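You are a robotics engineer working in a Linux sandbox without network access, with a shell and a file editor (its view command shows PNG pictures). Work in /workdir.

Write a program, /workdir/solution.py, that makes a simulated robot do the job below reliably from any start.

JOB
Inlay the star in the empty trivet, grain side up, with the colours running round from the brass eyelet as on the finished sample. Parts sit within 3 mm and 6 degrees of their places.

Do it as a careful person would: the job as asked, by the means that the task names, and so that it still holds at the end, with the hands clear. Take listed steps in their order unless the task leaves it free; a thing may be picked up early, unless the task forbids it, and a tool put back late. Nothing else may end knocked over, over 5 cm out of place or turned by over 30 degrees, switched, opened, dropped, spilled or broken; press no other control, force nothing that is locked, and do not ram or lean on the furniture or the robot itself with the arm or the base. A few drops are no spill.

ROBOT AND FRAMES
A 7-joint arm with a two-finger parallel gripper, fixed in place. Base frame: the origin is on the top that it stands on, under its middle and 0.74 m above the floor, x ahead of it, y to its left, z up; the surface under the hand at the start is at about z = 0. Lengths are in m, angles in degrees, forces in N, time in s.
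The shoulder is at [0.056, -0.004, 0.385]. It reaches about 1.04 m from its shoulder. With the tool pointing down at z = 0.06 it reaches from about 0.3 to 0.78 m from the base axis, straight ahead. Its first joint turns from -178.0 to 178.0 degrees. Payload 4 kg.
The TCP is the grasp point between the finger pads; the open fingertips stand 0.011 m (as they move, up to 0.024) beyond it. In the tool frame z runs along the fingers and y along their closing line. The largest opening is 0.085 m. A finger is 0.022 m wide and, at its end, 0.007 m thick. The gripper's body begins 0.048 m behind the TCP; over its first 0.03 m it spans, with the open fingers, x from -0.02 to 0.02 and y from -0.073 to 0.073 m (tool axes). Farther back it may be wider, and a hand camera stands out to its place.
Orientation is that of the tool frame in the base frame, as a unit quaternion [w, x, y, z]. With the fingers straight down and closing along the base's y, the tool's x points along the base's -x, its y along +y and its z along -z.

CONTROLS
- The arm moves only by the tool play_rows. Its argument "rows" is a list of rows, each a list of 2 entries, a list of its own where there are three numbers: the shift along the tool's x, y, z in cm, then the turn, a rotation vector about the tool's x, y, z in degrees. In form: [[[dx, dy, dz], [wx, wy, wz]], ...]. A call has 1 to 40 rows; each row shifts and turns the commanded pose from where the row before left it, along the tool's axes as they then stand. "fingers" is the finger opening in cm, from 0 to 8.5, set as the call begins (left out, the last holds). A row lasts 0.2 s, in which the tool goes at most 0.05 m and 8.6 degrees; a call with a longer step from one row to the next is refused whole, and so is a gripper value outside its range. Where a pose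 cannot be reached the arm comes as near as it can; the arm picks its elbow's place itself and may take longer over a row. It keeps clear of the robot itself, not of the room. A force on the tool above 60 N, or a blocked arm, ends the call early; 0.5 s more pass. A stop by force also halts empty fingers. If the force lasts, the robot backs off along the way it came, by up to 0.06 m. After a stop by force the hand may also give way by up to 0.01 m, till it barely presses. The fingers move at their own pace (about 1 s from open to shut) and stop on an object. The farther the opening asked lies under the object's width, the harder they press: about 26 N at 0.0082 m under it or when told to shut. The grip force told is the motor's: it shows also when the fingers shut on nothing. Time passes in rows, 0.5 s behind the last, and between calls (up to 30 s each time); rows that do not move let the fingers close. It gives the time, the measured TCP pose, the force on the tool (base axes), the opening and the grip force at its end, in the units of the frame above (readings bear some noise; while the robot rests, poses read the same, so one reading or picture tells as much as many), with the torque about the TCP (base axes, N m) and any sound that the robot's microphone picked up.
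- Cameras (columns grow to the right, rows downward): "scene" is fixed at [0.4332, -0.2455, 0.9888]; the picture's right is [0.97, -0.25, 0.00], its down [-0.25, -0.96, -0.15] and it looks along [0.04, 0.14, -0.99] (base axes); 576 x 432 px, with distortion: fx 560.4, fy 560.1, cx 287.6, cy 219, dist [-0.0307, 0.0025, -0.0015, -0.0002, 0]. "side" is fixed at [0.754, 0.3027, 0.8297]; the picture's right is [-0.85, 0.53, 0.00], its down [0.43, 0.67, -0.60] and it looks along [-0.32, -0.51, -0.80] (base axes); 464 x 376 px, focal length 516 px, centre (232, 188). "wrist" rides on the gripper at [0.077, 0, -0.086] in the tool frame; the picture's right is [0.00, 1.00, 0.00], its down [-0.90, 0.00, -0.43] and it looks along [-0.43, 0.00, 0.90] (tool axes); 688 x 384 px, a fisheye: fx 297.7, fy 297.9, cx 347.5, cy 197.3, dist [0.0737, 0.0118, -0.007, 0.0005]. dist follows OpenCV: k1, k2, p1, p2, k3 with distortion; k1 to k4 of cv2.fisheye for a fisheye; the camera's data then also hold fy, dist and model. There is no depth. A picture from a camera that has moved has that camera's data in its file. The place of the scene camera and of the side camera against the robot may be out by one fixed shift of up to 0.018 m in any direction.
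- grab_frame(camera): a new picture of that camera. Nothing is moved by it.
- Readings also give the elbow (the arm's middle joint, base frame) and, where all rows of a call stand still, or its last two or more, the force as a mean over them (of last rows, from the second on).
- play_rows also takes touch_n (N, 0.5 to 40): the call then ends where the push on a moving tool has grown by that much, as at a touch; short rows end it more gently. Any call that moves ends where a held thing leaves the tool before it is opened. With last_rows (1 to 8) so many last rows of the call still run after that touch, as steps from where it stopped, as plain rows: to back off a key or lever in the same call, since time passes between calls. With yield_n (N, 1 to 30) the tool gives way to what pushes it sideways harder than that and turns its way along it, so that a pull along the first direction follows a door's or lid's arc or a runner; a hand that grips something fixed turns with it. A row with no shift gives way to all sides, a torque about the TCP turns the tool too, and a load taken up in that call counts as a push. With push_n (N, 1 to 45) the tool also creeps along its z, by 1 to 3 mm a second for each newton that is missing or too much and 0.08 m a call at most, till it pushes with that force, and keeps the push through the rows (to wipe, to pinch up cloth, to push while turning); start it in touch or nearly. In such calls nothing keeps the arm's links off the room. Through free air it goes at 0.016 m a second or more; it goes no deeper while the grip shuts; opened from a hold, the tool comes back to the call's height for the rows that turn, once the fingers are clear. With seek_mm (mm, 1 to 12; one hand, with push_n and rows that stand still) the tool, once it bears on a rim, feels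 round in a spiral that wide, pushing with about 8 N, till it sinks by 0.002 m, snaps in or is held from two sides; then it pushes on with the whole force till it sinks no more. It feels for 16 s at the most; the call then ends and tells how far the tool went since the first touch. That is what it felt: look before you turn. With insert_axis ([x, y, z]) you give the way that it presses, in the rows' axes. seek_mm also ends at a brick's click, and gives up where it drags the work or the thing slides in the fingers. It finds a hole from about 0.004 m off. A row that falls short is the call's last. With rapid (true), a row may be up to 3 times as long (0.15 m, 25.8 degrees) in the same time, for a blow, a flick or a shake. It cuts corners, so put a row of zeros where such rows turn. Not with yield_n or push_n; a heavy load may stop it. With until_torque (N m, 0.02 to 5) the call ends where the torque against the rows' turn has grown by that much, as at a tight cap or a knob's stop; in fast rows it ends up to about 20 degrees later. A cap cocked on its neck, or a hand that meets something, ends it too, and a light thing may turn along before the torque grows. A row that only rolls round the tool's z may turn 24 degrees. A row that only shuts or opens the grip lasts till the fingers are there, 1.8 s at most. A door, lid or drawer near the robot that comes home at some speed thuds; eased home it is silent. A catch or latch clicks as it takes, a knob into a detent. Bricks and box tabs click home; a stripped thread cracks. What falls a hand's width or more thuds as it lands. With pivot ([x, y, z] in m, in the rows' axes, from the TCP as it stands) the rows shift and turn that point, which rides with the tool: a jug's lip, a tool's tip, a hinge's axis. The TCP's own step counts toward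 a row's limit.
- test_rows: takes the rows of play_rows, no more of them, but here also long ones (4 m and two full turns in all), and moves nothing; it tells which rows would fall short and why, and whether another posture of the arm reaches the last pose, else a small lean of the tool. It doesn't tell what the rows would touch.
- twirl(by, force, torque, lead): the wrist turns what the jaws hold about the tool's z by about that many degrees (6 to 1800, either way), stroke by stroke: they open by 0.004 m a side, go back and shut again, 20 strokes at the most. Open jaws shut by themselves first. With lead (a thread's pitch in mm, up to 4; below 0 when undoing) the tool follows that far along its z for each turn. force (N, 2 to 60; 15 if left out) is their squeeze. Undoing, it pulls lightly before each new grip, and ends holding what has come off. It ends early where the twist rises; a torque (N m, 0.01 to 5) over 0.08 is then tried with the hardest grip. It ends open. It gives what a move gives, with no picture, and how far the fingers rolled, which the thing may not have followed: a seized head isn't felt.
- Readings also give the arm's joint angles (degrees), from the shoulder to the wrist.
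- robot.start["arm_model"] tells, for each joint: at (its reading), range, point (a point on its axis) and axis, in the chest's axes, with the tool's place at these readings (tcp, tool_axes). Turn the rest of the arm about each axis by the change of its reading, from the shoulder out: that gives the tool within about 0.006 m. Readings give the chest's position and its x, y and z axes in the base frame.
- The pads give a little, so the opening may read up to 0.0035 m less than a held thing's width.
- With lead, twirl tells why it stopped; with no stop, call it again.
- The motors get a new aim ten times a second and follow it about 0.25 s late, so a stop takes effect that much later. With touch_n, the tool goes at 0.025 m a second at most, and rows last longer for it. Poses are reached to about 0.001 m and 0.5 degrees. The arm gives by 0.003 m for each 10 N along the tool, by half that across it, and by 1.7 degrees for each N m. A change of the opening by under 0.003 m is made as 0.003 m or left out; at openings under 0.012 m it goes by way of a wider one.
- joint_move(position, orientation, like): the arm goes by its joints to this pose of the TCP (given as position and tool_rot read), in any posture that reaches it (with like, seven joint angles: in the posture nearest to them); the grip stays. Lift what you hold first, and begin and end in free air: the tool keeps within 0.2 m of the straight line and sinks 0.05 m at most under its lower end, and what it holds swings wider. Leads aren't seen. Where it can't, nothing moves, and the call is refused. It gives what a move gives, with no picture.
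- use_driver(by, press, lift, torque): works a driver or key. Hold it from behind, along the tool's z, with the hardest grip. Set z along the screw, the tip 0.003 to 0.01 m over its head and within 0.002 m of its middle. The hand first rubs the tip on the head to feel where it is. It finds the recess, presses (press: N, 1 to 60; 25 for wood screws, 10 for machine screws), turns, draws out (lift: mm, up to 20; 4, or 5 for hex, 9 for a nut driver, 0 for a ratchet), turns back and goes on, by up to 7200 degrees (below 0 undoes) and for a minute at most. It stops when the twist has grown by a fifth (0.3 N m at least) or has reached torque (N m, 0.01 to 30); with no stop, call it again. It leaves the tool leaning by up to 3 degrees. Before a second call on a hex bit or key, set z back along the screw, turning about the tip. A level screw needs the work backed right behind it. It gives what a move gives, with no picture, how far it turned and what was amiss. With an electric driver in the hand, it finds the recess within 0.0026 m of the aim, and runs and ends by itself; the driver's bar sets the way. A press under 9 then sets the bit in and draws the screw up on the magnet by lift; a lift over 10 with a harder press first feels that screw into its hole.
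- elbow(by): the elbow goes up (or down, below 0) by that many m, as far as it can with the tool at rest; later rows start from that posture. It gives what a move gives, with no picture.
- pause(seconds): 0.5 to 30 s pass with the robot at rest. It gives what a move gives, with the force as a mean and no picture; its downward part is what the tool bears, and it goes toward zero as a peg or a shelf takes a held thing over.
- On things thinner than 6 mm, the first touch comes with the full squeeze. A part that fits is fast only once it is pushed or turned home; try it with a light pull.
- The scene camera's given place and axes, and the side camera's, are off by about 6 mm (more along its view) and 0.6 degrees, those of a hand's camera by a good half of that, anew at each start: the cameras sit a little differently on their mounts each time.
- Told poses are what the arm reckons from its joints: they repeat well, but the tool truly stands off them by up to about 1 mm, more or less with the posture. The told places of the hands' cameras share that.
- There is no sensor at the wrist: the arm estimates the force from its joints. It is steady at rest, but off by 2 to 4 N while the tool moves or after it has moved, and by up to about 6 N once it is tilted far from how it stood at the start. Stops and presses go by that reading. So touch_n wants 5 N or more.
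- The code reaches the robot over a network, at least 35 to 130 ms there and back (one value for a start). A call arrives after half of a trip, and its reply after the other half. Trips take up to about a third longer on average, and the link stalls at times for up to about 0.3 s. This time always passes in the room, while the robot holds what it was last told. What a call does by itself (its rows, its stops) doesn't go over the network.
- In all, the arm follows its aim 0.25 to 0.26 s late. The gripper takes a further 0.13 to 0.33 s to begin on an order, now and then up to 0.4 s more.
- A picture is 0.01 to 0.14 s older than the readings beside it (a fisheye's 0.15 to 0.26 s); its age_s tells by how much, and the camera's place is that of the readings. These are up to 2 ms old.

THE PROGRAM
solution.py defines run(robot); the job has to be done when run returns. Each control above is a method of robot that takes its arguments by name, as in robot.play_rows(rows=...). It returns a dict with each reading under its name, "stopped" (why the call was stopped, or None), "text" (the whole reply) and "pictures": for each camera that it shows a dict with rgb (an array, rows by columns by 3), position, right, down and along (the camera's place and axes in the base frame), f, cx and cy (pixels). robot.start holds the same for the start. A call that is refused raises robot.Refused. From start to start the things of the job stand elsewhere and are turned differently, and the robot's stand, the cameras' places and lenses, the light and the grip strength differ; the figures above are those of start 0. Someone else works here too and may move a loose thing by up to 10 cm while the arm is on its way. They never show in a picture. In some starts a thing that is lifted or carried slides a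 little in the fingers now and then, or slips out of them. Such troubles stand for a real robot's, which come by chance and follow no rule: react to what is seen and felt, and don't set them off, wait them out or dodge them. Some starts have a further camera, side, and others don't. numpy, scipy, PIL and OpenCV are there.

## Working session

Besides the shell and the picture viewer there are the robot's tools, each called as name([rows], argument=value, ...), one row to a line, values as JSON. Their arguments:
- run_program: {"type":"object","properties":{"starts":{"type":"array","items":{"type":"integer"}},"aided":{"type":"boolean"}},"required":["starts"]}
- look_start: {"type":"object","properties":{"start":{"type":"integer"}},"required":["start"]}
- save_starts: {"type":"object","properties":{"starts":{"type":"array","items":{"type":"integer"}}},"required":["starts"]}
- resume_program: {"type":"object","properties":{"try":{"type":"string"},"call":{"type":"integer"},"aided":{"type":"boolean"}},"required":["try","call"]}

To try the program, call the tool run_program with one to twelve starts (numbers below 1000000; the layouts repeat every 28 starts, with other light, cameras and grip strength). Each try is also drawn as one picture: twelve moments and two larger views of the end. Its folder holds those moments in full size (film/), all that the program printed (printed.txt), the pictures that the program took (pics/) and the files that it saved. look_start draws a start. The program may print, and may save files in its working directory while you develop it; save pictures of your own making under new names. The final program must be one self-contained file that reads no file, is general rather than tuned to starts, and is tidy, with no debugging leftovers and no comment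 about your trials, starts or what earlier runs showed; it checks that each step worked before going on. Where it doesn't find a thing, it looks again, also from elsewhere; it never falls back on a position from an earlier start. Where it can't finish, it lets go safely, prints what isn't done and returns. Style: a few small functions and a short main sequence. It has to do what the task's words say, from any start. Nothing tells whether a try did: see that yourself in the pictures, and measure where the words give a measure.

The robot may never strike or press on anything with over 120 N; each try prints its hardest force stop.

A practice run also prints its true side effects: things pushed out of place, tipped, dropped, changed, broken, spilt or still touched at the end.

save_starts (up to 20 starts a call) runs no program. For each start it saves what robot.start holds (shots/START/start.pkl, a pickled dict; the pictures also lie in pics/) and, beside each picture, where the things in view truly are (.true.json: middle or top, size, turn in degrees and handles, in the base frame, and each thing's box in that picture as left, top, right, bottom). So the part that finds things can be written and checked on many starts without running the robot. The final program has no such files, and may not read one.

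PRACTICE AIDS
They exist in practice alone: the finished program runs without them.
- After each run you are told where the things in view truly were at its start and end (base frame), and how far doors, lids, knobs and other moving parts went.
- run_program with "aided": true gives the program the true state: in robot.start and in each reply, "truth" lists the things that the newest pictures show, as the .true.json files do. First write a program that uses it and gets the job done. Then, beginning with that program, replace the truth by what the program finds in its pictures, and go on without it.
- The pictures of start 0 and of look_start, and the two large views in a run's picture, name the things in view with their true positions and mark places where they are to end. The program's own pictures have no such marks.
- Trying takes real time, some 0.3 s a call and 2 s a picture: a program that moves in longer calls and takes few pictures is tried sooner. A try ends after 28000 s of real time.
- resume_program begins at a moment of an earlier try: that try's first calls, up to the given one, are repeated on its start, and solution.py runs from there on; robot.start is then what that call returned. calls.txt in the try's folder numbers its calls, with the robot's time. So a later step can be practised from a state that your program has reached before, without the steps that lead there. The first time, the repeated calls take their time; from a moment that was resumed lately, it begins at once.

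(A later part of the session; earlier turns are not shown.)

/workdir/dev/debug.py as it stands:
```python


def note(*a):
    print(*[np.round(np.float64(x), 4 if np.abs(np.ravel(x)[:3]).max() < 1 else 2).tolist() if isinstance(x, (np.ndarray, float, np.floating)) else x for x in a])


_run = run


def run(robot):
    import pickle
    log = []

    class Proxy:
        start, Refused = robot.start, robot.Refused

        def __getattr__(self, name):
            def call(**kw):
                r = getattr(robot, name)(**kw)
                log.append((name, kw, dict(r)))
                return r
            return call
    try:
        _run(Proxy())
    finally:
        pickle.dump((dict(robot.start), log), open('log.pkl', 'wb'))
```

```bash
cd /workdir && cat dev/build.sh && wc -l dev/*.py && cat dev/vision.py
```

```text
cd /workdir; cat dev/vision.py dev/act.py dev/debug.py > solution.py
  489 dev/act.py
  329 dev/act_old.py
   13 dev/an1.py
   19 dev/an2.py
   11 dev/an3.py
   20 dev/an4.py
   22 dev/an5.py
   30 dev/an6.py
   68 dev/ba.py
   30 dev/base.py
    8 dev/calls.py
   38 dev/col.py
    4 dev/crop.py
   26 dev/debug.py
   53 dev/exp1.py
   25 dev/geo.py
   17 dev/lg.py
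   12 dev/logm.py
   11 dev/mont.py
   21 dev/prof.py
   23 dev/stats.py
   13 dev/summ.py
   17 dev/t_find.py
   12 dev/t_find2.py
  291 dev/vision.py
  260 dev/vision_old.py
 1862 total
"""Inlays the eight leather diamonds in the empty trivet, in the colour order of the sample."""
from collections import Counter, namedtuple
from contextlib import suppress

import cv2
import numpy as np
from scipy.ndimage import gaussian_filter1d, map_coordinates
from scipy.optimize import least_squares
from scipy.spatial.transform import Rotation

# Lengths are in m and angles in degrees. A pose is [x, y, z, turn, tilt about x, tilt about y]
# of the middle of a thing's top face.
THICKNESS = 0.006       # of a diamond, and the depth of the recess
WIDTH = 0.033           # of a diamond, between parallel sides
POINT_WIDTH = 0.034     # of a point of the recess
TRIVET_RADIUS = 0.112
EYELET_RADIUS = 0.079   # from the trivet's middle to the eyelet
TRIVET_TOP = 0.018
SIN, COS = np.sin(np.pi / 8), np.cos(np.pi / 8)
SLOT_RADIUS = POINT_WIDTH / 2 / SIN     # from the trivet's middle to a diamond's
ROOMIEST_RADIUS = SLOT_RADIUS - 0.0008  # as far from the walls as from neighbours seated against theirs

COLOURS = ('red', 'green', 'blue', 'cream')
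HUES = {'red': (0.86, -0.07), 'green': (-0.43, 0.24), 'blue': (-0.25, -0.45), 'cream': (0.02, 0.10),
        'leather': (0.31, 0.41), 'wood': (0.15, 0.22), 'grey': (-0.03, -0.03)}  # log R/G, log G/B
CONTRASTS = {'red': (1, -1, 0), 'green': (-1, 1, 0), 'blue': (-1, 0, 1), 'cream': (0, 0.5, 0.5),
             'leather': (1, 0, -1)}  # RGB weights under which a thing outshines what borders on it

Piece = namedtuple('Piece', 'colour pose score')
Grip = namedtuple('Grip', 'colour skew offset')     # skew: the hand's yaw against the diamond's long axis


class Trouble(Exception):
    """A step did not work."""


# ---------------------------------------------------------------- geometry

def heading(angle):
    """Level unit vectors at these angles."""
    a = np.radians(angle)
    return np.stack([np.cos(a), np.sin(a), np.zeros_like(a)], -1)


def wrap(angle, period=360):
    return (angle + period / 2) % period - period / 2


def flat_pose(position, turn):
    return np.r_[position, turn, 0.0, 0.0]


def axes_of(pose):
    return Rotation.from_euler('ZXY', pose[3:], degrees=True).as_matrix()


def placed(pose, points):
    return pose[:3] + points @ axes_of(pose).T


def apart(a, b):
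    return np.linalg.norm(a[:2] - b[:2])


def slot_pose(trivet, slot, radius=SLOT_RADIUS):
    """Where a diamond lies in the star; slots count anticlockwise from the eyelet."""
    angle = 22.5 + 45 * slot
    return flat_pose(placed(trivet, radius * heading(angle)), trivet[3] + angle)


# Outlines run with their own leather on the left.
DIAMOND = heading(90.0 * np.arange(4)) * WIDTH / 2 / np.array([[SIN], [COS]] * 2)
STAR = heading(-22.5 * np.arange(16)) * POINT_WIDTH / np.array([[np.sqrt(0.5)], [SIN]] * 8)
OCTAGON = heading(22.5 + 45.0 * np.arange(8)) * TRIVET_RADIUS


def along_sides(outline, count=7):
    """Points on each side of an outline, with the side's direction and its normal off the leather."""
    sides = np.roll(outline, -1, 0) - outline
    points = outline[:, None] + sides[:, None] * np.linspace(0.16, 0.84, count)[:, None]
    tangents = np.repeat(sides / np.linalg.norm(sides, axis=1, keepdims=True), count, 0)
    return points.reshape(-1, 3), tangents, np.cross(tangents, [0, 0, 1])


STAR_SIDES = along_sides(STAR)


# ---------------------------------------------------------------- pictures

def tone(rgb):
    """Log R/G, log G/B and log G."""
    r, g, b = np.moveaxis(np.log(np.maximum(rgb, 0).astype(np.float32) + 8), -1, 0)
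    return np.stack([r - g, g - b, g], -1)


def hue_name(tones):
    gaps = np.linalg.norm(tones[..., None, :2] - np.array(list(HUES.values())), axis=-1)
    return np.array(list(HUES))[gaps.argmin(-1)]


class View:
    """A picture with its camera; mount corrects the camera's place, grey its colour cast."""

    def __init__(self, picture, mount=np.zeros(6), grey=None):
        self.picture = picture
        self.rgb = picture['rgb']
        told = np.array([picture['right'], picture['down'], picture['along']])
        self.position = picture['position'] + mount[:3] @ told
        self.axes = Rotation.from_rotvec(mount[3:], degrees=True).as_matrix().T @ told
        self.grey = np.median(tone(self.rgb[self.rgb.max(-1) > 50]), 0) if grey is None else grey

    def pixels(self, points):
        camera = self.picture
        x, y, z = np.moveaxis((points - self.position) @ self.axes.T, -1, 0)
        k = camera.get('dist', np.zeros(5))
        if camera.get('model') == 'fisheye':
            radius = np.hypot(x, y) + 1e-12
            angle = np.arctan2(radius, z)
            scale = angle * np.polyval([*k[::-1], 1], np.minimum(angle, 1.5) ** 2) / radius
            x, y = x * scale, y * scale
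        else:
            x, y = x / np.maximum(z, 1e-3), y / np.maximum(z, 1e-3)
            r2 = np.minimum(x * x + y * y, 1)
            scale = np.polyval([k[4], k[1], k[0], 1], r2)
            x, y = (x * scale + 2 * k[2] * x * y + k[3] * (r2 + 2 * x * x),
                    y * scale + 2 * k[3] * x * y + k[2] * (r2 + 2 * y * y))
        return np.stack([camera['f'] * x + camera['cx'], camera.get('fy', camera['f']) * y + camera['cy']], -1)

    def colours(self, points):
        """RGB at these points; black outside the picture."""
        u, v = np.moveaxis(self.pixels(points), -1, 0)
        return np.stack([map_coordinates(self.rgb[..., c], [v, u], np.float32, order=1) for c in range(3)], -1)

    def tones(self, points):
        return tone(self.colours(points)) - self.grey


# ---------------------------------------------------------------- finding things

CELL = 0.002


def grid(centre, half):
    """A level square of points round a centre, rows along y."""
    steps = np.arange(-round(half / CELL), round(half / CELL) + 1) * CELL
    x, y = np.meshgrid(steps, steps)
    return centre[:3] + np.stack([x, y, np.zeros_like(x)], -1)


def drawn(outline, turn, half):
    """The outline, turned and filled, on a grid."""
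    middle = round(half / CELL)
    image = np.zeros((2 * middle + 1,) * 2, np.uint8)
    corners = placed(flat_pose([0, 0, 0], turn), outline)[:, :2] / CELL + middle
    cv2.fillPoly(image, [np.int32(np.round(corners * 16))], 1, shift=4)
    return image.astype(np.float32)


def peaks(scores, least, size):
    """Indices of the scores on a grid that are the highest in a square of this size round them."""
    square = np.ones((round(size / CELL) | 1,) * 2, np.uint8)
    return np.argwhere((scores > least) & (scores == cv2.dilate(scores, square)))


def find_edges(view, samples, pose, hue, reach):
    """Where the leather ends across each sample point: its pixel, the normal there, and if it is seen."""
    points, tangents, normals = samples
    across = np.linspace(-1.6 * reach, 1.6 * reach, 49)
    strips = (points[:, None, None] + normals[:, None, None] * across[:, None, None]
              + tangents[:, None, None] * np.linspace(-0.002, 0.002, 7)[:, None])
    profiles = view.colours(placed(pose, strips)).mean(2)
    signal = profiles @ CONTRASTS[hue]
    fall = -gaussian_filter1d(signal, 2.5, order=1, mode='nearest')
    peak = fall[:, 8:-8].argmax(1) + 8
    rows = np.arange(len(peak))
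    before, top, after = (fall[rows, peak + i] for i in (-1, 0, 1))
    shift = np.clip((after - before) / np.maximum(4 * top - 2 * (before + after), 1e-6), -1, 1)
    found = points + normals * np.interp(peak + shift, np.arange(49), across)[:, None]
    seen = ((hue_name(tone(profiles[:, :7].mean(1)) - view.grey) == hue) & (profiles.max(2).min(1) > 5)
            & (signal[rows, peak - 8] - signal[rows, peak + 8] > 10) & (top >= np.maximum(before, after)))
    pixels = view.pixels(placed(pose, found))
    ahead = view.pixels(placed(pose, found + 0.001 * tangents)) - pixels
    return pixels, ahead[:, ::-1] * [1, -1] / (np.linalg.norm(ahead, axis=1, keepdims=True) + 1e-9), seen


def misfit(view, samples, pose, edges):
    """Distances in pixels between an outline and the edges found for it."""
    pixels, normals, seen = edges
    return ((view.pixels(placed(pose, samples[0])) - pixels) * normals).sum(1) * seen


def fit(view, samples, pose, hue, leeway, reaches):
    """Fits an outline to a picture; leeway is how far each part of the pose is expected to be off.

    Gives the pose and which sample points agree with it."""
    leeway, change = np.array(leeway), np.zeros(6)
    for reach in reaches:
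        edges = find_edges(view, samples, pose + leeway * change, hue, reach)
        change = least_squares(
            lambda c: np.r_[misfit(view, samples, pose + leeway * c, edges), 0.2 * c],
            change, loss='soft_l1' if reach > 0.003 else 'cauchy', f_scale=0.4).x
    pose = pose + leeway * change
    return pose, edges[2] & (np.abs(misfit(view, samples, pose, edges)) < 0.8)


def find_stars(view, centre, half):
    """Rough poses, up to an eighth of a turn, of the trivets in a square round the centre."""
    points = grid(np.r_[centre[:2], TRIVET_TOP], half)
    names = hue_name(cv2.blur(view.tones(points), (3, 3)))
    leather, filling = np.float32(names == 'leather'), np.float32(np.isin(names, ('wood', *COLOURS)))
    turns, scores = range(0, 45, 5), []
    for turn in turns:
        star, rim = drawn(STAR, turn, 0.13), drawn(OCTAGON, turn, 0.13)
        frame = (rim - star) / (rim - star).sum() - star / star.sum() - 0.5 * (1 - rim) / (1 - rim).sum()
        scores.append(np.minimum(cv2.filter2D(leather, -1, frame, borderType=cv2.BORDER_CONSTANT),
                                 1.5 * cv2.filter2D(filling, -1, star / star.sum())))
    best, turn = np.max(scores, 0), np.argmax(scores, 0)
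    return [flat_pose(points[i, j], turns[turn[i, j]]) for i, j in peaks(best, 0.4, 0.2)]


def fit_star(view, pose, reaches=(0.004, 0.002)):
    """The star's exact pose, or None unless sides of several directions agree with it."""
    pose, agree = fit(view, STAR_SIDES, pose, 'leather', [0.005, 0.005, 0.005, 3, 0, 0], reaches)
    directions = np.round(np.degrees(np.arctan2(*STAR_SIDES[1].T[:2])) / 45).astype(int) % 4
    note('   star', pose[:4] * [1000, 1000, 1000, 1], np.bincount(directions, agree))
    return pose if (np.bincount(directions, agree) >= 6).sum() >= 3 else None


def turned_to_eyelet(view, pose):
    """The star's pose with its x axis pointing at the eyelet, or None where no eyelet shows."""
    ring = heading(22.5 * np.arange(16))
    places = EYELET_RADIUS * heading(45.0 * np.arange(8))[:, None]
    hole = view.tones(placed(pose, places + 0.002 * ring))[..., 2].mean(1)
    around = view.tones(placed(pose, places + 0.012 * ring))
    darkness = (np.median(around[..., 2], 1) - hole) * ((hue_name(around) == 'leather').mean(1) > 0.7)
    second, first = np.sort(darkness)[-2:]
    if first < 0.2 or first < 2 * second:
        return None
    return pose + [0, 0, 0, 45 * darkness.argmax(), 0, 0]


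def sight_stars(view, centre, half):
    """Exact poses of the trivets whose star and eyelet show clearly."""
    poses = (fit_star(view, pose, (0.006, 0.004, 0.002)) for pose in find_stars(view, centre, half))
    poses = (turned_to_eyelet(view, pose) for pose in poses if pose is not None)
    return [pose for pose in poses if pose is not None]


def colour_at(view, pose):
    """The name of the hue that fills a diamond's outline, or None where it is mixed."""
    points = np.concatenate([along_sides(DIAMOND * scale, 4)[0] for scale in (0.25, 0.5, 0.7)])
    name, count = Counter(hue_name(view.tones(placed(pose, points)))).most_common(1)[0]
    return str(name) if count > 0.65 * len(points) else None


def read_star(view, pose):
    return tuple(colour_at(view, slot_pose(pose, slot)) for slot in range(8))


def side_kernels(turn):
    """For each side of a diamond, a filter that compares a band inside it with a band outside."""
    x = grid(np.zeros(3), 0.05) @ axes_of(flat_pose([0, 0, 0], turn))
    for point, tangent, normal in zip(*(a[1::3] for a in along_sides(DIAMOND, 3))):
        out = (x - point) @ normal
        band = (np.abs((x - point) @ tangent - 0.4 * out * np.sign(point @ tangent)) < 0.016) * (np.abs(out) < 0.007)
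        inside, outside = band * (out < -0.001), band * (out > 0.001)
        yield np.float32(inside / inside.sum() - outside / outside.sum())


def find_diamonds(view, centre, half):
    """All diamonds that show in a square round the centre, the clearest first."""
    points = grid(centre, half)
    tones = view.tones(points)
    likeness = -np.linalg.norm(tones[..., None, :2] - np.float32([HUES[c] for c in COLOURS]), axis=-1)
    likeness[..., 3] = np.maximum(likeness[..., 3], -0.2) + 0.7 * np.maximum(tones[..., 2], -0.2)
    turns = range(0, 180, 6)
    scores = np.array([np.min([cv2.filter2D(likeness, -1, k) for k in side_kernels(turn)], 0) for turn in turns])
    best = scores.max(0)
    pieces = [Piece(COLOURS[c], flat_pose(points[i, j], turns[scores[:, i, j, c].argmax()]), best[i, j, c])
              for i, j, c in peaks(best, 0.12, 0.03)]
    return sorted((p for p in pieces if colour_at(view, p.pose) == p.colour), key=lambda p: -p.score)


def fit_diamond(view, colour, pose, leeway, reaches=(0.005, 0.003, 0.002), outline=DIAMOND, wall=0.002):
    """The pose of a diamond's top, or None; a side that faces the camera shows this much of its wall."""
    points, tangents, normals = along_sides(outline, 9)
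    to_camera = (view.position - placed(pose, points)) @ axes_of(pose)
    points[:, 2] -= wall * ((to_camera * normals).sum(1) > 0.1 * to_camera[:, 2])
    pose, agree = fit(view, (points, tangents, normals), pose, colour, leeway, reaches)
    note('   fit', colour, pose * [1000, 1000, 1000, 1, 1, 1], agree.reshape(4, -1).sum(1))
    return pose if (agree.reshape(4, -1).sum(1) >= 3).sum() >= 3 else None
```

```bash
cd /workdir && cat dev/act.py && cat dev/debug.py
```

```text
# ---------------------------------------------------------------- the arm

CLEAR_Z = 0.33          # fingertips above everything on the table
SURVEY_Z = 0.25
INSPECT_Z = 0.10
CARRY_Z = 0.04
GRIP_DEPTH = 0.0042     # how far the fingertips reach down a diamond's sides
WIDE, OPEN, LOOSE, GRIP, SHUT = 8.5, 4.6, 3.9, 2.5, 0   # finger openings in cm
SHUT_EXTRA = 0.0007     # shut fingers reach this much farther than those on a diamond
PAD_HALF = 0.011
STILL = [[0, 0, 0], [0, 0, 0]]


def tool_axes(yaw, lean):
    """Fingers down with the camera behind them as seen along yaw; lean swings them to the camera's side."""
    return Rotation.from_euler('ZY', [yaw, 180 + lean], degrees=True).as_matrix()


class Arm:
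    """Moves the fingertips: x and y of their middle, z of their lowest corner."""

    def __init__(self, robot):
        self.robot, self.reading = robot, robot.start
        self.finger = 0.0234    # from the TCP to the fingertips, opened to a diamond's width
        self.mount, self.grey = np.zeros(6), None
        self.gripped_at = None
        model = robot.start['arm_model']
        joints = np.array(model['point']) + robot.start['chest position']
        self.shoulder = np.r_[joints[0, :2], joints[1, 2]]
        self.span = np.linalg.norm(joints[[3, 5]] - joints[[1, 3]], axis=1).sum() - 0.02
        self.hand = np.linalg.norm(np.subtract(model['tcp'], model['point'][5])) + self.finger
        self.take_measured_pose()

    def bearing(self, point):
        return np.degrees(np.arctan2(point[1] - self.shoulder[1], point[0] - self.shoulder[0]))

    def within_range(self, yaw, point):
        """That yaw, in the full turn that the last joint covers at this point."""
        return self.bearing(point) + (yaw - self.bearing(point)) % 360

    def lean_to_reach(self, point, yaw):
        """The least lean with which the fingertips reach the point, or None."""
        for lean in range(21):
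            if np.linalg.norm(point[:3] - self.hand * tool_axes(yaw, lean)[:, 2] - self.shoulder) < self.span:
                return lean
        return None

    def take_measured_pose(self):
        w, x, y, z = self.reading['tool_rot']
        self.tcp, self.axes = np.array(self.reading['position']), Rotation.from_quat([x, y, z, w]).as_matrix()
        rough = self.bearing(self.tcp) + 180 + self.reading['joint angles'][6]
        self.yaw = rough + wrap(np.degrees(np.arctan2(-self.axes[0, 1], self.axes[1, 1])) - rough)
        self.lean = np.degrees(np.arcsin(self.axes[2, 0]))

    def tcp_to_tip(self, axes):
        return self.finger * axes[:, 2] - [0, 0, PAD_HALF * abs(axes[2, 0])]

    @property
    def tip(self):
        return self.tcp + self.tcp_to_tip(self.axes)

    def rows_to(self, tip, yaw=None, lean=None, step=0.03):
        """Rows for a straight line to there, which becomes the commanded pose."""
        start = np.r_[self.tip, self.yaw, self.lean]
        way = np.r_[tip[:3], self.yaw if yaw is None else yaw, self.lean if lean is None else lean] - start
        count = int(max(np.linalg.norm(way[:3]) / step, np.linalg.norm(way[3:]) / 8)) + 1
        rows = []
        for state in start + way * np.linspace(0, 1, count + 1)[1:, None]:
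            axes = tool_axes(*state[3:])
            tcp = state[:3] - self.tcp_to_tip(axes)
            rows.append([((tcp - self.tcp) @ self.axes * 100).tolist(),
                         Rotation.from_matrix(self.axes.T @ axes).as_rotvec(degrees=True).tolist()])
            self.tcp, self.axes, (self.yaw, self.lean) = tcp, axes, state[3:]
        return rows

    def play(self, rows, **options):
        for first in range(0, len(rows), 40):
            self.reading = self.robot.play_rows(rows=rows[first:first + 40], **options)
            stopped = self.reading['stopped']
            if stopped:
                self.reading = self.robot.pause(seconds=0.5)
                self.take_measured_pose()
                raise Trouble(stopped)

    def settle(self, rows, **options):
        """Plays rows that end in free air and waits for the hand to stand still."""
        self.play(rows + [STILL] * 4, **options)
        note('   err', (self.reading['position'] - self.tcp) * 1000, 'j', self.reading['joint angles'][2::2]) if np.linalg.norm(self.reading['position'] - self.tcp) > 0.0012 else None
        self.tcp = np.array(self.reading['position'])

    def move(self, tip, yaw=None, lean=None, step=0.03, **options):
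        self.settle(self.rows_to(tip, yaw, lean, step), **options)

    def travel(self, tip, yaw=None, lean=0, **options):
        """Goes there level with the higher of the two places."""
        level = max(self.tip[2], tip[2])
        self.settle(self.rows_to([*self.tip[:2], level], step=0.02) + [STILL]
                    + self.rows_to([*tip[:2], level], yaw, lean) + self.rows_to(tip), **options)

    def rise(self, z):
        self.play(self.rows_to([*self.tip[:2], max(z, self.tip[2])], step=0.015))

    def sink(self, tip):
        """Goes slowly down to there; tells how far above it something held the hand up."""
        self.play(self.rows_to(tip, step=0.002) + [STILL] * 4)
        return self.reading['position'][2] - self.tcp[2]

    def touch(self, lowest):
        """Goes down until the hand bears on something; tells whether it did."""
        try:
            self.play(self.rows_to([*self.tip[:2], lowest], step=0.0012), touch_n=6)
        except Trouble:
            return True
        return False

    def press_on(self, spot, yaw=None):
        """Sets the shut fingers lightly on what lies at this spot and gives its height."""
        self.move(spot[:3] + [0, 0, 0.01], yaw, step=0.015, fingers=SHUT)
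        if not self.touch(spot[2] - 0.012):
            raise Trouble('nothing was felt under the fingertips')
        held_up = self.sink(self.tip - [0, 0, 0.0022])
        return self.tip[2] + held_up - SHUT_EXTRA

    def fingers(self, opening):
        self.play([STILL] * 2, fingers=opening)
        self.gripped_at = (self.tip, self.yaw, self.lean) if opening == GRIP else None

    def holding(self):
        return self.gripped_at is not None and self.reading['finger_gap'] > WIDTH - 0.004

    def look(self):
        return View(self.robot.grab_frame(camera='wrist')['pictures']['wrist'], self.mount, self.grey)


# ---------------------------------------------------------------- looking round

class Bench:
    """What is known about the work."""

    def __init__(self):
        self.trivet = self.sample = self.order = None
        self.loose, self.inlaid, self.tries = [], set(), Counter()
        self.focus = None       # where the hand last worked

    def missing(self):
        return [slot for slot in range(8) if slot not in self.inlaid]


def views_from_above(arm, place, height, count):
    """Wrist pictures from over a place, with the hand turned through half a turn."""
    yaws = arm.bearing(place) + np.linspace(90, 270, count)
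    views = []
    for yaw in yaws[::1 if arm.yaw < yaws.mean() else -1]:
        arm.travel([*place[:2], height], yaw, fingers=WIDE)
        views.append(arm.look())
    return views


def look_round(arm, centre):
    """Yields all cameras' pictures with the hand over the centre and then, if asked for more, elsewhere."""
    stations = [(0.48 * heading(bearing), CLEAR_Z) for bearing in (-35, 0, 35)]
    for place, height in stations if centre is None else [(centre, SURVEY_Z)] + stations:
        yield views_from_above(arm, place, height, 2) + [
            View(arm.robot.grab_frame(camera=name)['pictures'][name])
            for name in arm.robot.start['pictures'] if name != 'wrist']


def empty_trivet(views):
    """The rough pose of the trivet whose star is bare, or None."""
    for view in views:
        for pose in find_stars(view, 0.45 * heading(0), 0.65):
            if not set(read_star(view, pose)) & set(COLOURS[:3]) and fit_star(view, pose, (0.006, 0.004)) is not None:
                return pose
    return None


def first_found(results, what):
    for result in results:
        if result is not None:
            return result
    raise Trouble(f'{what} was not found')


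def calibrate(arm, rough):
    """Finds the wrist camera's true place on the hand from views of the trivet; gives the trivet's pose."""
    arm.mount, arm.grey = np.zeros(6), None
    views = views_from_above(arm, rough, SURVEY_Z, 2)
    arm.grey = views[0].grey
    views += views_from_above(arm, rough, 0.07, 3)
    sightings = [(view, pose) for view in views for pose in sight_stars(view, rough, 0.16) if apart(pose, rough) < 0.06]
    if len(sightings) < 4:
        raise Trouble('the trivet and its eyelet were not seen clearly')
    trivet = flat_pose([*sightings[-1][1][:2], TRIVET_TOP], sightings[-1][1][3])
    edges = [find_edges(view, STAR_SIDES, pose, 'leather', 0.002) for view, pose in sightings]
    mount_leeway, pose_leeway = np.repeat([0.004, 0.3], 3), np.array([0.02, 0.02, 0, 3, 0, 0])

    def misfits(change):
        return [misfit(View(view.picture, mount_leeway * change[:6], arm.grey), STAR_SIDES,
                       trivet + pose_leeway * change[6:], found) for (view, _), found in zip(sightings, edges)]

    change = least_squares(lambda c: np.concatenate([3 * c] + misfits(c)), np.zeros(12), loss='soft_l1').x
    note('mount', mount_leeway[:3] * change[:3] * 1000, mount_leeway[3:] * change[3:6], 'res', np.array([np.percentile(np.abs(m), 70) for m in misfits(change)]), 'grey', arm.grey)
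    if max(np.percentile(np.abs(gaps), 70) for gaps in misfits(change)) > 2:
        raise Trouble('the views of the trivet disagree')
    arm.mount = mount_leeway * change[:6]
    return trivet + pose_leeway * change[6:]


def measure_fingers(arm, trivet):
    """Touches the trivet's rim to learn how far the fingertips reach."""
    spot = placed(trivet, 0.075 * heading(180))
    arm.travel([*spot[:2], CARRY_Z], arm.within_range(trivet[3] + 180, spot))
    height = arm.press_on(spot)
    arm.move([*spot[:2], height + 0.006])
    rim = fit_star(arm.look(), trivet)
    if rim is None or abs(height - rim[2]) > 0.004:
        raise Trouble('the trivet was not felt where it was seen')
    arm.finger += height - rim[2]
    note('finger', height, rim[2], arm.finger)


def read_sample(views, bench, readings):
    """The sample's colours from its eyelet round, once two pictures agree on them; else None."""
    for view in views:
        for pose in sight_stars(view, bench.trivet, 0.55):
            order = read_star(view, pose)
            note('  sample', pose[:4], order)
            if apart(pose, bench.trivet) > TRIVET_RADIUS and set(order) <= set(COLOURS):
                bench.sample = pose
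                readings[order] += 1
                if readings[order] == 2:
                    return order
    return None


def set_up(arm, bench):
    """Finds the trivet, calibrates the hand on it and reads the sample."""
    arm.rise(CLEAR_Z)
    rough = empty_trivet(View(picture) for picture in arm.robot.start['pictures'].values()) if not bench.tries else None
    bench.tries['set up'] += 1
    if rough is None:
        rough = first_found(map(empty_trivet, look_round(arm, None)), 'the empty trivet')
    bench.trivet = bench.focus = calibrate(arm, rough)
    note('trivet', bench.trivet)
    measure_fingers(arm, bench.trivet)
    readings = Counter()
    bench.order = first_found((read_sample(views, bench, readings) for views in look_round(arm, bench.trivet)),
                              "the sample's colour order")


def moved_trivet(views, bench):
    """The pose of the star nearest to where the trivet was, or None."""
    poses = [pose for view in views for pose in sight_stars(view, bench.trivet, 0.3)
             if apart(pose, bench.trivet) < 0.13 and apart(pose, bench.sample) > 0.05]
    return flat_pose([*poses[0][:2], TRIVET_TOP], poses[0][3]) if poses else None


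def note_loose(views, bench):
    """Adds what these pictures show of diamonds that belong to neither star, summing their scores."""
    for view in views:
        samples = [bench.sample] + [pose for pose in find_stars(view, bench.sample, 0.25)
                                    if apart(pose, bench.trivet) > TRIVET_RADIUS]
        for seen in find_diamonds(view, bench.trivet[:3], 0.45):
            if any(apart(seen.pose, pose) < 0.09 for pose in samples):
                continue
            if any(bench.order[slot] == seen.colour and apart(seen.pose, slot_pose(bench.trivet, slot)) < 0.025
                   for slot in bench.inlaid):
                continue
            for i, known in enumerate(bench.loose):
                if known.colour == seen.colour and apart(known.pose, seen.pose) < 0.03:
                    bench.loose[i] = known._replace(score=known.score + seen.score)
                    break
            else:
                bench.loose.append(seen)
    for p in bench.loose * bool(views): note('  ', p.colour, p.pose[:3], p.pose[3], p.score)


def loose_diamond(views, bench, colour):
    """The loose diamond of this colour that lies nearest to where the hand last worked, or None."""
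    note_loose(views, bench)
    count = sum(bench.order[slot] == colour for slot in bench.missing())
    pieces = sorted((p for p in bench.loose if p.colour == colour and p.score > 0.3), key=lambda p: -p.score)
    return min(pieces[:count], key=lambda p: apart(p.pose, bench.focus), default=None)


def view_of_star(arm, bench):
    """A picture from just over the trivet and the trivet's pose in it; a moved trivet is looked for."""
    for _ in range(2):
        arm.travel([*(bench.trivet[:3] + 0.025 * heading(arm.yaw))[:2], INSPECT_Z], fingers=WIDE)
        view = arm.look()
        trivet = fit_star(view, bench.trivet)
        if trivet is not None:
            bench.trivet = flat_pose([*trivet[:2], TRIVET_TOP], trivet[3])
            return view, trivet
        bench.trivet = first_found((moved_trivet(views, bench) for views in look_round(arm, bench.trivet)), 'the trivet')
    raise Trouble('the star was not seen clearly')


def laid_pose(view, place, colour):
    """The pose of the diamond of this colour that lies about in that place of the star, or None."""
    if colour_at(view, place) != colour:
        return None
    pose = fit_diamond(view, colour, place, [0.003, 0.003, 0, 3, 0, 0], (0.006, 0.003, 0.002), wall=0)
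    note('  LAID', colour, None if pose is None else np.r_[(pose - place)[:2] @ axes_of(place)[:2, :2] * 1000, (pose - place)[3]])
    return pose


def seat(arm, pose, place):
    """Slides a diamond into its point under the fingertips, in a small circle if it stands proud.

    Tells whether it lay flush with the rim."""
    height = arm.press_on(pose)
    flush = height < place[2] + 0.0015
    note('  FLUSH' if flush else '  PROUD', (height - place[2]) * 1000)
    rows = []
    for turn in [0] if flush else range(180, 541, 45):
        rows += arm.rows_to([*(place[:3] + 0.003 * heading(place[3] + turn))[:2], arm.tip[2]], step=0.0015)
    arm.play(rows + [STILL])
    arm.rise(height + 0.01)
    return flush


def inspect(arm, bench):
    """Seats the diamonds that lie about in their places; inlaid are those felt flush and then seen in place."""
    for last in (False, False, False, False, True):
        view, trivet = view_of_star(arm, bench)
        unseated = []
        for slot, colour in enumerate(bench.order):
            place = slot_pose(trivet, slot)
            pose = laid_pose(view, place, colour)
            if pose is None or apart(pose, place) > 0.0022 or abs(pose[3] - place[3]) > 4:
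                bench.inlaid.discard(slot)
            if pose is not None and slot not in bench.inlaid:
                unseated.append((slot, pose, place))
        if last or not unseated:
            return
        slot, pose, place = unseated[0]
        if seat(arm, pose, place):
            bench.inlaid.add(slot)


# ---------------------------------------------------------------- handling the diamonds

def choose_grip(arm, pose, place, other_sides):
    """The hand's yaw, lean and skew on a diamond: in reach, off the wrist's stops, the camera facing the work."""
    options = []
    for skew in (-22.5, 22.5):
        laying = arm.within_range(place[3] + skew, place)
        for half_turn in (0, 180):
            yaw = arm.within_range(pose[3] + skew + half_turn, pose)
            lean = arm.lean_to_reach(pose[:3] + [0, 0, 0.05], yaw)
            if lean is not None:
                cramped = sum(max(0, 40 - abs(wrap(y - arm.bearing(p)))) for y, p in ((yaw, pose), (laying, place)))
                outward = max(0, heading(yaw)[:2] @ (place[:2] - pose[:2]))
                options.append((10 * lean + cramped + 400 * outward + abs(yaw - laying) / 10, yaw, lean, skew))
    if not options:
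        raise Trouble('a diamond lies out of reach')
    best = min(options)
    return min(options, key=lambda option: option[0] + 100 * (other_sides and option[3] == best[3]))[1:]


def sight_diamond(view, piece):
    """The pose of the diamond that was expected there."""
    for near in find_diamonds(view, piece.pose[:3], 0.09):
        if near.colour == piece.colour and apart(near.pose, piece.pose) < 0.04:
            pose = fit_diamond(view, piece.colour, near.pose, [0.004, 0.004, 0.004, 4, 1, 1])
            if pose is not None:
                return flat_pose(pose[:3], pose[3])
    raise Trouble(f'the {piece.colour} diamond is not where it was seen')


def pick(arm, piece, place, other_sides):
    """Takes a diamond by the upper half of two parallel sides."""
    for _ in range(2):
        yaw, lean, skew = choose_grip(arm, piece.pose, place, other_sides)
        note('pick', piece.colour, piece.pose[:3], 'yaw', yaw, 'lean', lean, 'skew', skew)
        above = piece.pose[:3] + [0, 0, 0.055]
        arm.travel([*(place[:2] + above[:2]) / 2, above[2]], yaw, lean, fingers=OPEN)
        arm.move(above)
        pose = sight_diamond(arm.look(), piece)
        turn = wrap(pose[3] + skew - yaw, 180)
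        if abs(turn) < 20:
            break
        piece = piece._replace(pose=pose)
    pose[2] = arm.press_on(pose, yaw + turn)
    arm.rise(pose[2] + 0.006)
    shift = -0.0003 * lean * heading(arm.yaw)
    arm.move(pose[:3] + shift + [0, 0, 0.006], fingers=OPEN)
    pose = fit_diamond(arm.look(), piece.colour, pose, [0.003, 0.003, 0, 3, 1, 1])
    if pose is None:
        raise Trouble(f'the {piece.colour} diamond is no longer there')
    held_up = arm.sink(pose[:3] + shift - [0, 0, GRIP_DEPTH + 0.0001 * lean])
    if held_up > 0.0015:
        raise Trouble('the fingers met something beside the diamond')
    arm.fingers(GRIP)
    note('  top', pose[2], 'held up', held_up * 1000, 'gap', arm.reading['finger_gap'], arm.reading['finger_force'], 'j', arm.reading['joint angles'][2::2])
    if not arm.holding():
        raise Trouble('the fingers missed the diamond')
    return Grip(piece.colour, skew, (pose[:3] - arm.reading['position']) @ arm.axes * [1, 0, 1])


def held_pose(arm, view, grip):
    """The pose of the diamond in the fingers, turned with the hand; the grip squashes it a little."""
    narrower = arm.reading['finger_gap'] / (WIDTH + 0.0005)
    outline = DIAMOND @ axes_of(flat_pose([0, 0, 0], grip.skew)) * [narrower ** -0.5, narrower, 1]
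    expected = flat_pose(arm.tcp + arm.axes @ grip.offset, arm.yaw)
    pose = fit_diamond(view, grip.colour, expected, [0.004, 0.001, 0, 2, 0, 6], (0.007, 0.004, 0.002), outline)
    if pose is None or not arm.holding():
        raise Trouble('the diamond slipped in the fingers')
    note('  inhand', (pose - expected)[:3] @ arm.axes * 1000, (pose - expected)[3:])
    return pose


def insert(arm, trivet, slot, grip):
    """Lines the held diamond up with its place by sight, lowers it into the recess and lets it go."""
    place = slot_pose(trivet, slot)
    yaw = arm.within_range(place[3] + grip.skew, place)
    height = max(CARRY_Z, arm.tip[2] + 0.015)
    arm.rise(height)
    arm.play(arm.rows_to([*(place[:2] + arm.tip[:2]) / 2, height]))
    arm.move([*place[:2], height], yaw)
    for _ in range(6):
        view = arm.look()
        held, star = held_pose(arm, view, grip), fit_star(view, trivet)
        if star is None:
            raise Trouble('the trivet is not where it was seen')
        error = slot_pose(star, slot, ROOMIEST_RADIUS) + [0, 0, THICKNESS + 0.003, grip.skew, 0, 0] - held
        turn, pitch = wrap(error[3]), error[5] * (abs(error[5]) > 3.5)
        note('  error', error[:3] * 1000, turn, error[5])
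        if np.linalg.norm(error[:2]) < 0.0007 and abs(error[2]) < 0.002 and abs(turn) < 0.7 and not pitch:
            held_up = arm.sink([*arm.tip[:2] + error[:2], star[2] + 0.0004])
            note('  down', held_up * 1000, arm.reading['ft_force'])
            arm.fingers(LOOSE)
            return
        arm.move(arm.tip + error[:3], arm.yaw + turn, arm.lean + pitch, step=0.01)
    raise Trouble('the diamond could not be lined up with its place')


def inlay(arm, bench, slot):
    """Fetches a diamond of the right colour and lays it in this slot."""
    colour, tries = bench.order[slot], bench.tries[slot]
    bench.tries[slot] += 1
    piece = None if tries else loose_diamond([], bench, colour)
    if piece is None:
        bench.loose = []
        piece = first_found((loose_diamond(views, bench, colour) for views in look_round(arm, bench.trivet)),
                            f'a loose {colour} diamond')
    bench.loose = [other for other in bench.loose if other is not piece]
    note('SLOT', slot, 'try', tries, 't', arm.reading['time_s'])
    try:
        insert(arm, bench.trivet, slot, pick(arm, piece, slot_pose(bench.trivet, slot), tries % 2))
    finally:
        bench.focus = arm.tip


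def let_go(arm):
    """Lays a diamond that is still held back where it was taken, and lifts the open hand."""
    if arm.holding():
        tip, yaw, lean = arm.gripped_at
        with suppress(Trouble):
            arm.travel([*tip[:2], max(CARRY_Z, tip[2] + 0.015)], yaw, lean)
            arm.touch(tip[2] - 0.001)
    with suppress(Trouble):
        arm.fingers(OPEN)
        arm.rise(INSPECT_Z)


def run(robot):
    arm, bench = Arm(robot), Bench()
    for _ in range(20):
        try:
            if bench.order is None:
                set_up(arm, bench)
            inspect(arm, bench)
            if not bench.missing():
                break
            inlay(arm, bench, bench.missing()[0])
        except (Trouble, robot.Refused) as trouble:
            print('Trouble:', trouble)
            let_go(arm)
    with suppress(Trouble):
        arm.rise(SURVEY_Z)
    if bench.missing():
        print('Not done: no diamond is inlaid in these places, counted from the eyelet:', bench.missing())
    else:
        print('The star is inlaid.')
    note('time', arm.reading['time_s'])


def note(*a):
    print(*[np.round(np.float64(x), 4 if np.abs(np.ravel(x)[:3]).max() < 1 else 2).tolist() if isinstance(x, (np.ndarray, float, np.floating)) else x for x in a])


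_run = run


def run(robot):
    import pickle
    log = []

    class Proxy:
        start, Refused = robot.start, robot.Refused

        def __getattr__(self, name):
            def call(**kw):
                r = getattr(robot, name)(**kw)
                log.append((name, kw, dict(r)))
                return r
            return call
    try:
        _run(Proxy())
    finally:
        pickle.dump((dict(robot.start), log), open('log.pkl', 'wb'))
```

```bash
cd /workdir && ls runs/ && ls runs/012_start1 runs/012_start9 && cat dev/summ.py dev/calls.py dev/lg.py dev/exp1.py && grep -v "^   " runs/012_start9/printed.txt | head -80
```

```text
003_start2
004_start0
005_start0
006_start0
007_start0
008_start0
009_start1
010_start1
011_start3
012_start1
012_start17
012_start2
012_start23
012_start6
012_start9
runs/012_start1:
calls.txt
film
film.png
log.pkl
pics
printed.txt
solution.py

runs/012_start9:
calls.txt
film
film.png
log.pkl
pics
printed.txt
solution.py
import sys,glob,re,numpy as np
lo=int(sys.argv[1]); hi=int(sys.argv[2]) if len(sys.argv)>2 else 999
for d in sorted(glob.glob('/workdir/runs/*_start*')):
    n=int(d.split('/')[-1].split('_')[0])
    if not lo<=n<=hi: continue
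    L=open(d+'/printed.txt').read().splitlines()
    g=lambda k:[l for l in L if l.strip().startswith(k)]
    print('==',d.split('/')[-1],L[-2:] if L else '', 'lean',[l.split('lean ')[1].split()[0] for l in g('pick') if 'lean 0' not in l],'finger',g('finger')[-1].split()[-1] if g('finger') else '')
    print('   down',[round(float(l.split()[1]),1) for l in g('down')],'flush',[round(float(l.split()[1]),1) for l in g('FLUSH')],'looks',len(g('error')))
    slot=''
    for l in L:
        if l.startswith('SLOT'): slot=l
        if l.startswith('Trouble') or 'PROUD' in l or 'Error' in l or l.endswith('None'): print('   ',slot,'|',l[:110])
import pickle,sys,numpy as np
st,log=pickle.load(open(f'/workdir/runs/{sys.argv[1]}/log.pkl','rb')); k=0
for i,(n,kw,r) in enumerate(log):
    show=int(sys.argv[2])<=i+1<=int(sys.argv[3])
    if n=='grab_frame':
        if show: print(i+1,'pic',kw['camera'],k)
        k+=kw['camera']=='wrist'
    elif show: print(i+1,n,len(kw.get('rows',[])),{a:b for a,b in kw.items() if a!='rows'},'t',r['time_s'],r['position'],'F',r['ft_force'],'gap',r['finger_gap'],r['finger_force'],(r['stopped'] or '')[:60],r.get('sound',''))
import pickle,sys,cv2,numpy as np
sys.path.insert(0,'/workdir')
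def pics(run):
    st,log=pickle.load(open(f'/workdir/runs/{run}/log.pkl','rb')); out=[]; last=st
    for i,(n,kw,r) in enumerate(log):
        if n=='grab_frame':
            if kw['camera']=='wrist': out.append((i+1,r['pictures']['wrist'],last))
        else: last=r
    return out
if __name__=='__main__':
    P=pics(sys.argv[1]); idx=eval(sys.argv[2]); sc=float(sys.argv[3]); cols=int(sys.argv[4]); crop=len(sys.argv)>5; ims=[]
    for i in idx:
        im=P[i][1]['rgb'][:,:,::-1]
        if crop: im=im[70:330,200:500]
        im=cv2.resize(im,None,fx=sc,fy=sc,interpolation=cv2.INTER_CUBIC); cv2.putText(im,f'{i} c{P[i][0]}',(5,20),0,.6,(0,255,255),2); ims.append(im)
    while len(ims)%cols: ims.append(ims[0]*0)
    cv2.imwrite('/workdir/view/l.png',np.vstack([np.hstack(ims[i:i+cols]) for i in range(0,len(ims),cols)])); print(len(P))


def run(robot):
    arm, bench = Arm(robot), Bench()
    set_up(arm, bench)
    inspect(arm, bench)
    global GRIP_DEPTH
    GRIP_DEPTH = 0.004
    place = slot_pose(bench.trivet, 0)
    for _ in range(4):
        try:
            bench.loose = []
            piece = first_found((loose_diamond(views, bench, 'blue') for views in look_round(arm, bench.trivet)), 'x')
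            grip = pick(arm, piece, place, 0)
            arm.rise(CARRY_Z)
            arm.move([*place[:2], CARRY_Z], arm.within_range(place[3] + grip.skew, place))
            break
        except Trouble as t:
            note('RES', t); let_go(arm)
    def meas():
        view = arm.look()
        held, star = held_pose(arm, view, grip), fit_star(view, bench.trivet)
        p = slot_pose(star, 0)
        N = np.array([heading(p[3] + grip.skew * 3 * s)[:2] for s in (-1, 1)])  # gripped-side wall, slanted wall
        return held, star, p, N
    for want in [(0,0),(.5,-1),(1,-1),(1.4,-1),(1.8,-1),(2.2,-1),(-1,.5),(-1,1),(-1,1.4),(-1,1.8),(-1,2.2),(0,0)]:
        for k in range(2):
            held, star, p, N = meas()
            d = np.linalg.solve(N, np.array(want) / 1000)
            error = p + [*d, THICKNESS + 0.003, grip.skew, 0, 0] - held
            if k and np.linalg.norm(error[:2]) < .0007: break
            arm.move(arm.tip + error[:3], arm.yaw + wrap(error[3]), step=0.01); error[:] = 0
        above = arm.tip
        up = arm.sink([*above[:2] + error[:2], star[2] - 0.0008])
        cmd = arm.tcp; arm.tcp = np.array(arm.reading['position'])
        held, star, p, N = meas(); arm.tcp = cmd
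        note('RES want', want, 'got', N @ (held - p)[:2] * 1000, 'turn', wrap(held[3] - p[3] - grip.skew), 'pitch', held[5], 'z', (held[2] - star[2]) * 1000, 'up', up * 1000 - 0.8, arm.reading['ft_force'], (star - bench.trivet)[:2] * 1000)
        arm.move(above)
    arm.sink([*above[:2], star[2] + 0.0006])
    arm.fingers(LOOSE)
    for drag, press in ((-3, .002), (5, .002), (-3, .001), (5, .001)):
        view, t = view_of_star(arm, bench.trivet)
        note('RES trivet', (t - bench.trivet)[:4] * [1000, 1000, 1000, 1])
        in_place(view, slot_pose(t, 0), 'blue')
        arm.move(place[:3] + [0, 0, .008], fingers=0)
        up = arm.sink(np.r_[place[:2], t[2] + NARROW_EXTRA - press])
        note('RES up', up * 1000, arm.reading['ft_force'])
        arm.sink(arm.tip + drag / 1000 * heading(place[3]))
        note('RES dragged', drag, (arm.reading['position'] - arm.tcp) * 1000, arm.reading['ft_force'])
        arm.rise(0.03)
    view, t = view_of_star(arm, bench.trivet)
    note('RES trivet', (t - bench.trivet)[:4] * [1000, 1000, 1000, 1])
    in_place(view, slot_pose(t, 0), 'blue')
mount [0.07, 4.86, 1.02] [0.2694, 0.1641, 0.0452] res [0.3067, 0.3111, 0.1894, 0.2163, 0.2415] grey [0.06, -0.01, 5.22]
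trivet [0.5419, -0.0736, 0.018, 134.9516, 0.0, 0.0]
finger 0.0174 0.0179 0.0229
  sample [0.5422, -0.0733, 0.0191, 134.9661] ('wood', 'wood', 'wood', 'wood', 'wood', 'wood', 'wood', 'wood')
  sample [0.5424, -0.0735, 0.0187, 134.9959] ('wood', 'wood', 'wood', 'wood', 'wood', 'wood', 'wood', 'wood')
  sample [0.5335, -0.0591, 0.0356, 135.2245] ('wood', 'wood', 'grey', 'wood', 'wood', 'wood', 'wood', 'wood')
  sample [0.4219, 0.1768, 0.0198, 139.6631] ('blue', 'green', 'cream', 'red', 'blue', 'green', 'cream', 'red')
  sample [0.5405, -0.0765, 0.0214, 135.0165] ('wood', 'wood', 'wood', 'wood', 'wood', 'wood', 'wood', 'wood')
  sample [0.5334, -0.059, 0.0361, 135.2041] ('wood', 'wood', 'wood', 'wood', 'wood', 'wood', 'wood', 'wood')
  sample [0.4221, 0.1768, 0.0212, 139.6305] ('blue', 'green', 'cream', 'red', 'blue', 'green', 'cream', 'red')
SLOT 0 try 0 t 83.5
pick blue [0.5799, -0.266, 0.018] yaw 214.5 lean 0 skew 22.5
  top 0.0191 held up 0.4 gap 0.0319 25.4 j [-15.3, 20.0, 52.1]
Trouble: stopped in row 7: the held thing left the tool; the commanded pose is now the measured one
SLOT 0 try 1 t 149.1
pick blue [0.5177, -0.0996, 0.018] yaw 151.5 lean 0 skew -22.5
  top 0.0216 held up 0.1 gap 0.0256 0.1 j [2.8, -5.5, -12.1]
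Trouble: the fingers missed the diamond
SLOT 0 try 2 t 207.2
pick blue [0.5219, -0.0934, 0.018] yaw 196.5 lean 0 skew 22.5
Trouble: the blue diamond is no longer there
SLOT 0 try 3 t 259.9
pick blue [0.5222, -0.0915, 0.018] yaw 151.5 lean 0 skew -22.5
Trouble: the fingers met something beside the diamond
SLOT 0 try 4 t 315.5
pick blue [0.522, -0.0932, 0.018] yaw 196.5 lean 0 skew 22.5
Trouble: the blue diamond is no longer there
SLOT 0 try 5 t 367.8
pick blue [0.522, -0.0933, 0.018] yaw 151.5 lean 0 skew -22.5
Trouble: the fingers met something beside the diamond
SLOT 0 try 6 t 424.5
pick blue [0.5222, -0.0932, 0.018] yaw 196.5 lean 0 skew 22.5
Trouble: the blue diamond is no longer there
SLOT 0 try 7 t 478.5
pick blue [0.5219, -0.0915, 0.018] yaw 151.5 lean 0 skew -22.5
Trouble: the fingers met something beside the diamond
SLOT 0 try 8 t 535.2
pick blue [0.5221, -0.0932, 0.018] yaw 196.5 lean 0 skew 22.5
Trouble: the blue diamond is no longer there
SLOT 0 try 9 t 587.8
pick blue [0.5221, -0.0915, 0.018] yaw 151.5 lean 0 skew -22.5
Trouble: the fingers met something beside the diamond
SLOT 0 try 10 t 641.3
pick blue [0.5222, -0.0932, 0.018] yaw 196.5 lean 0 skew 22.5
Trouble: the blue diamond is no longer there
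SLOT 0 try 11 t 692.3
pick blue [0.522, -0.0914, 0.018] yaw 151.5 lean 0 skew -22.5
Trouble: the fingers met something beside the diamond
SLOT 0 try 12 t 745.8
pick blue [0.5218, -0.0915, 0.018] yaw 196.5 lean 0 skew 22.5
Trouble: the blue diamond is no longer there
SLOT 0 try 13 t 797.2
pick blue [0.5221, -0.0913, 0.018] yaw 151.5 lean 0 skew -22.5
Trouble: the fingers met something beside the diamond
SLOT 0 try 14 t 851.2
pick blue [0.5219, -0.093, 0.018] yaw 196.5 lean 0 skew 22.5
Trouble: the blue diamond is no longer there
SLOT 0 try 15 t 902.6
pick blue [0.5221, -0.0914, 0.018] yaw 151.5 lean 0 skew -22.5
Trouble: the fingers met something beside the diamond
SLOT 0 try 16 t 957.1
pick blue [0.522, -0.0913, 0.018] yaw 196.5 lean 0 skew 22.5
Trouble: the blue diamond is no longer there
SLOT 0 try 17 t 1008.2
pick blue [0.5219, -0.0915, 0.018] yaw 151.5 lean 0 skew -22.5
Trouble: the fingers met something beside the diamond
SLOT 0 try 18 t 1062.7
pick blue [0.522, -0.0913, 0.018] yaw 196.5 lean 0 skew 22.5
Trouble: the blue diamond is no longer there
SLOT 0 try 19 t 1113.2
pick blue [0.522, -0.0914, 0.018] yaw 151.5 lean 0 skew -22.5
Trouble: the fingers met something beside the diamond
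Not done: no diamond is inlaid in these places, counted from the eyelet: [0, 1, 2, 3, 4, 5, 6, 7]
time 1154.3
```

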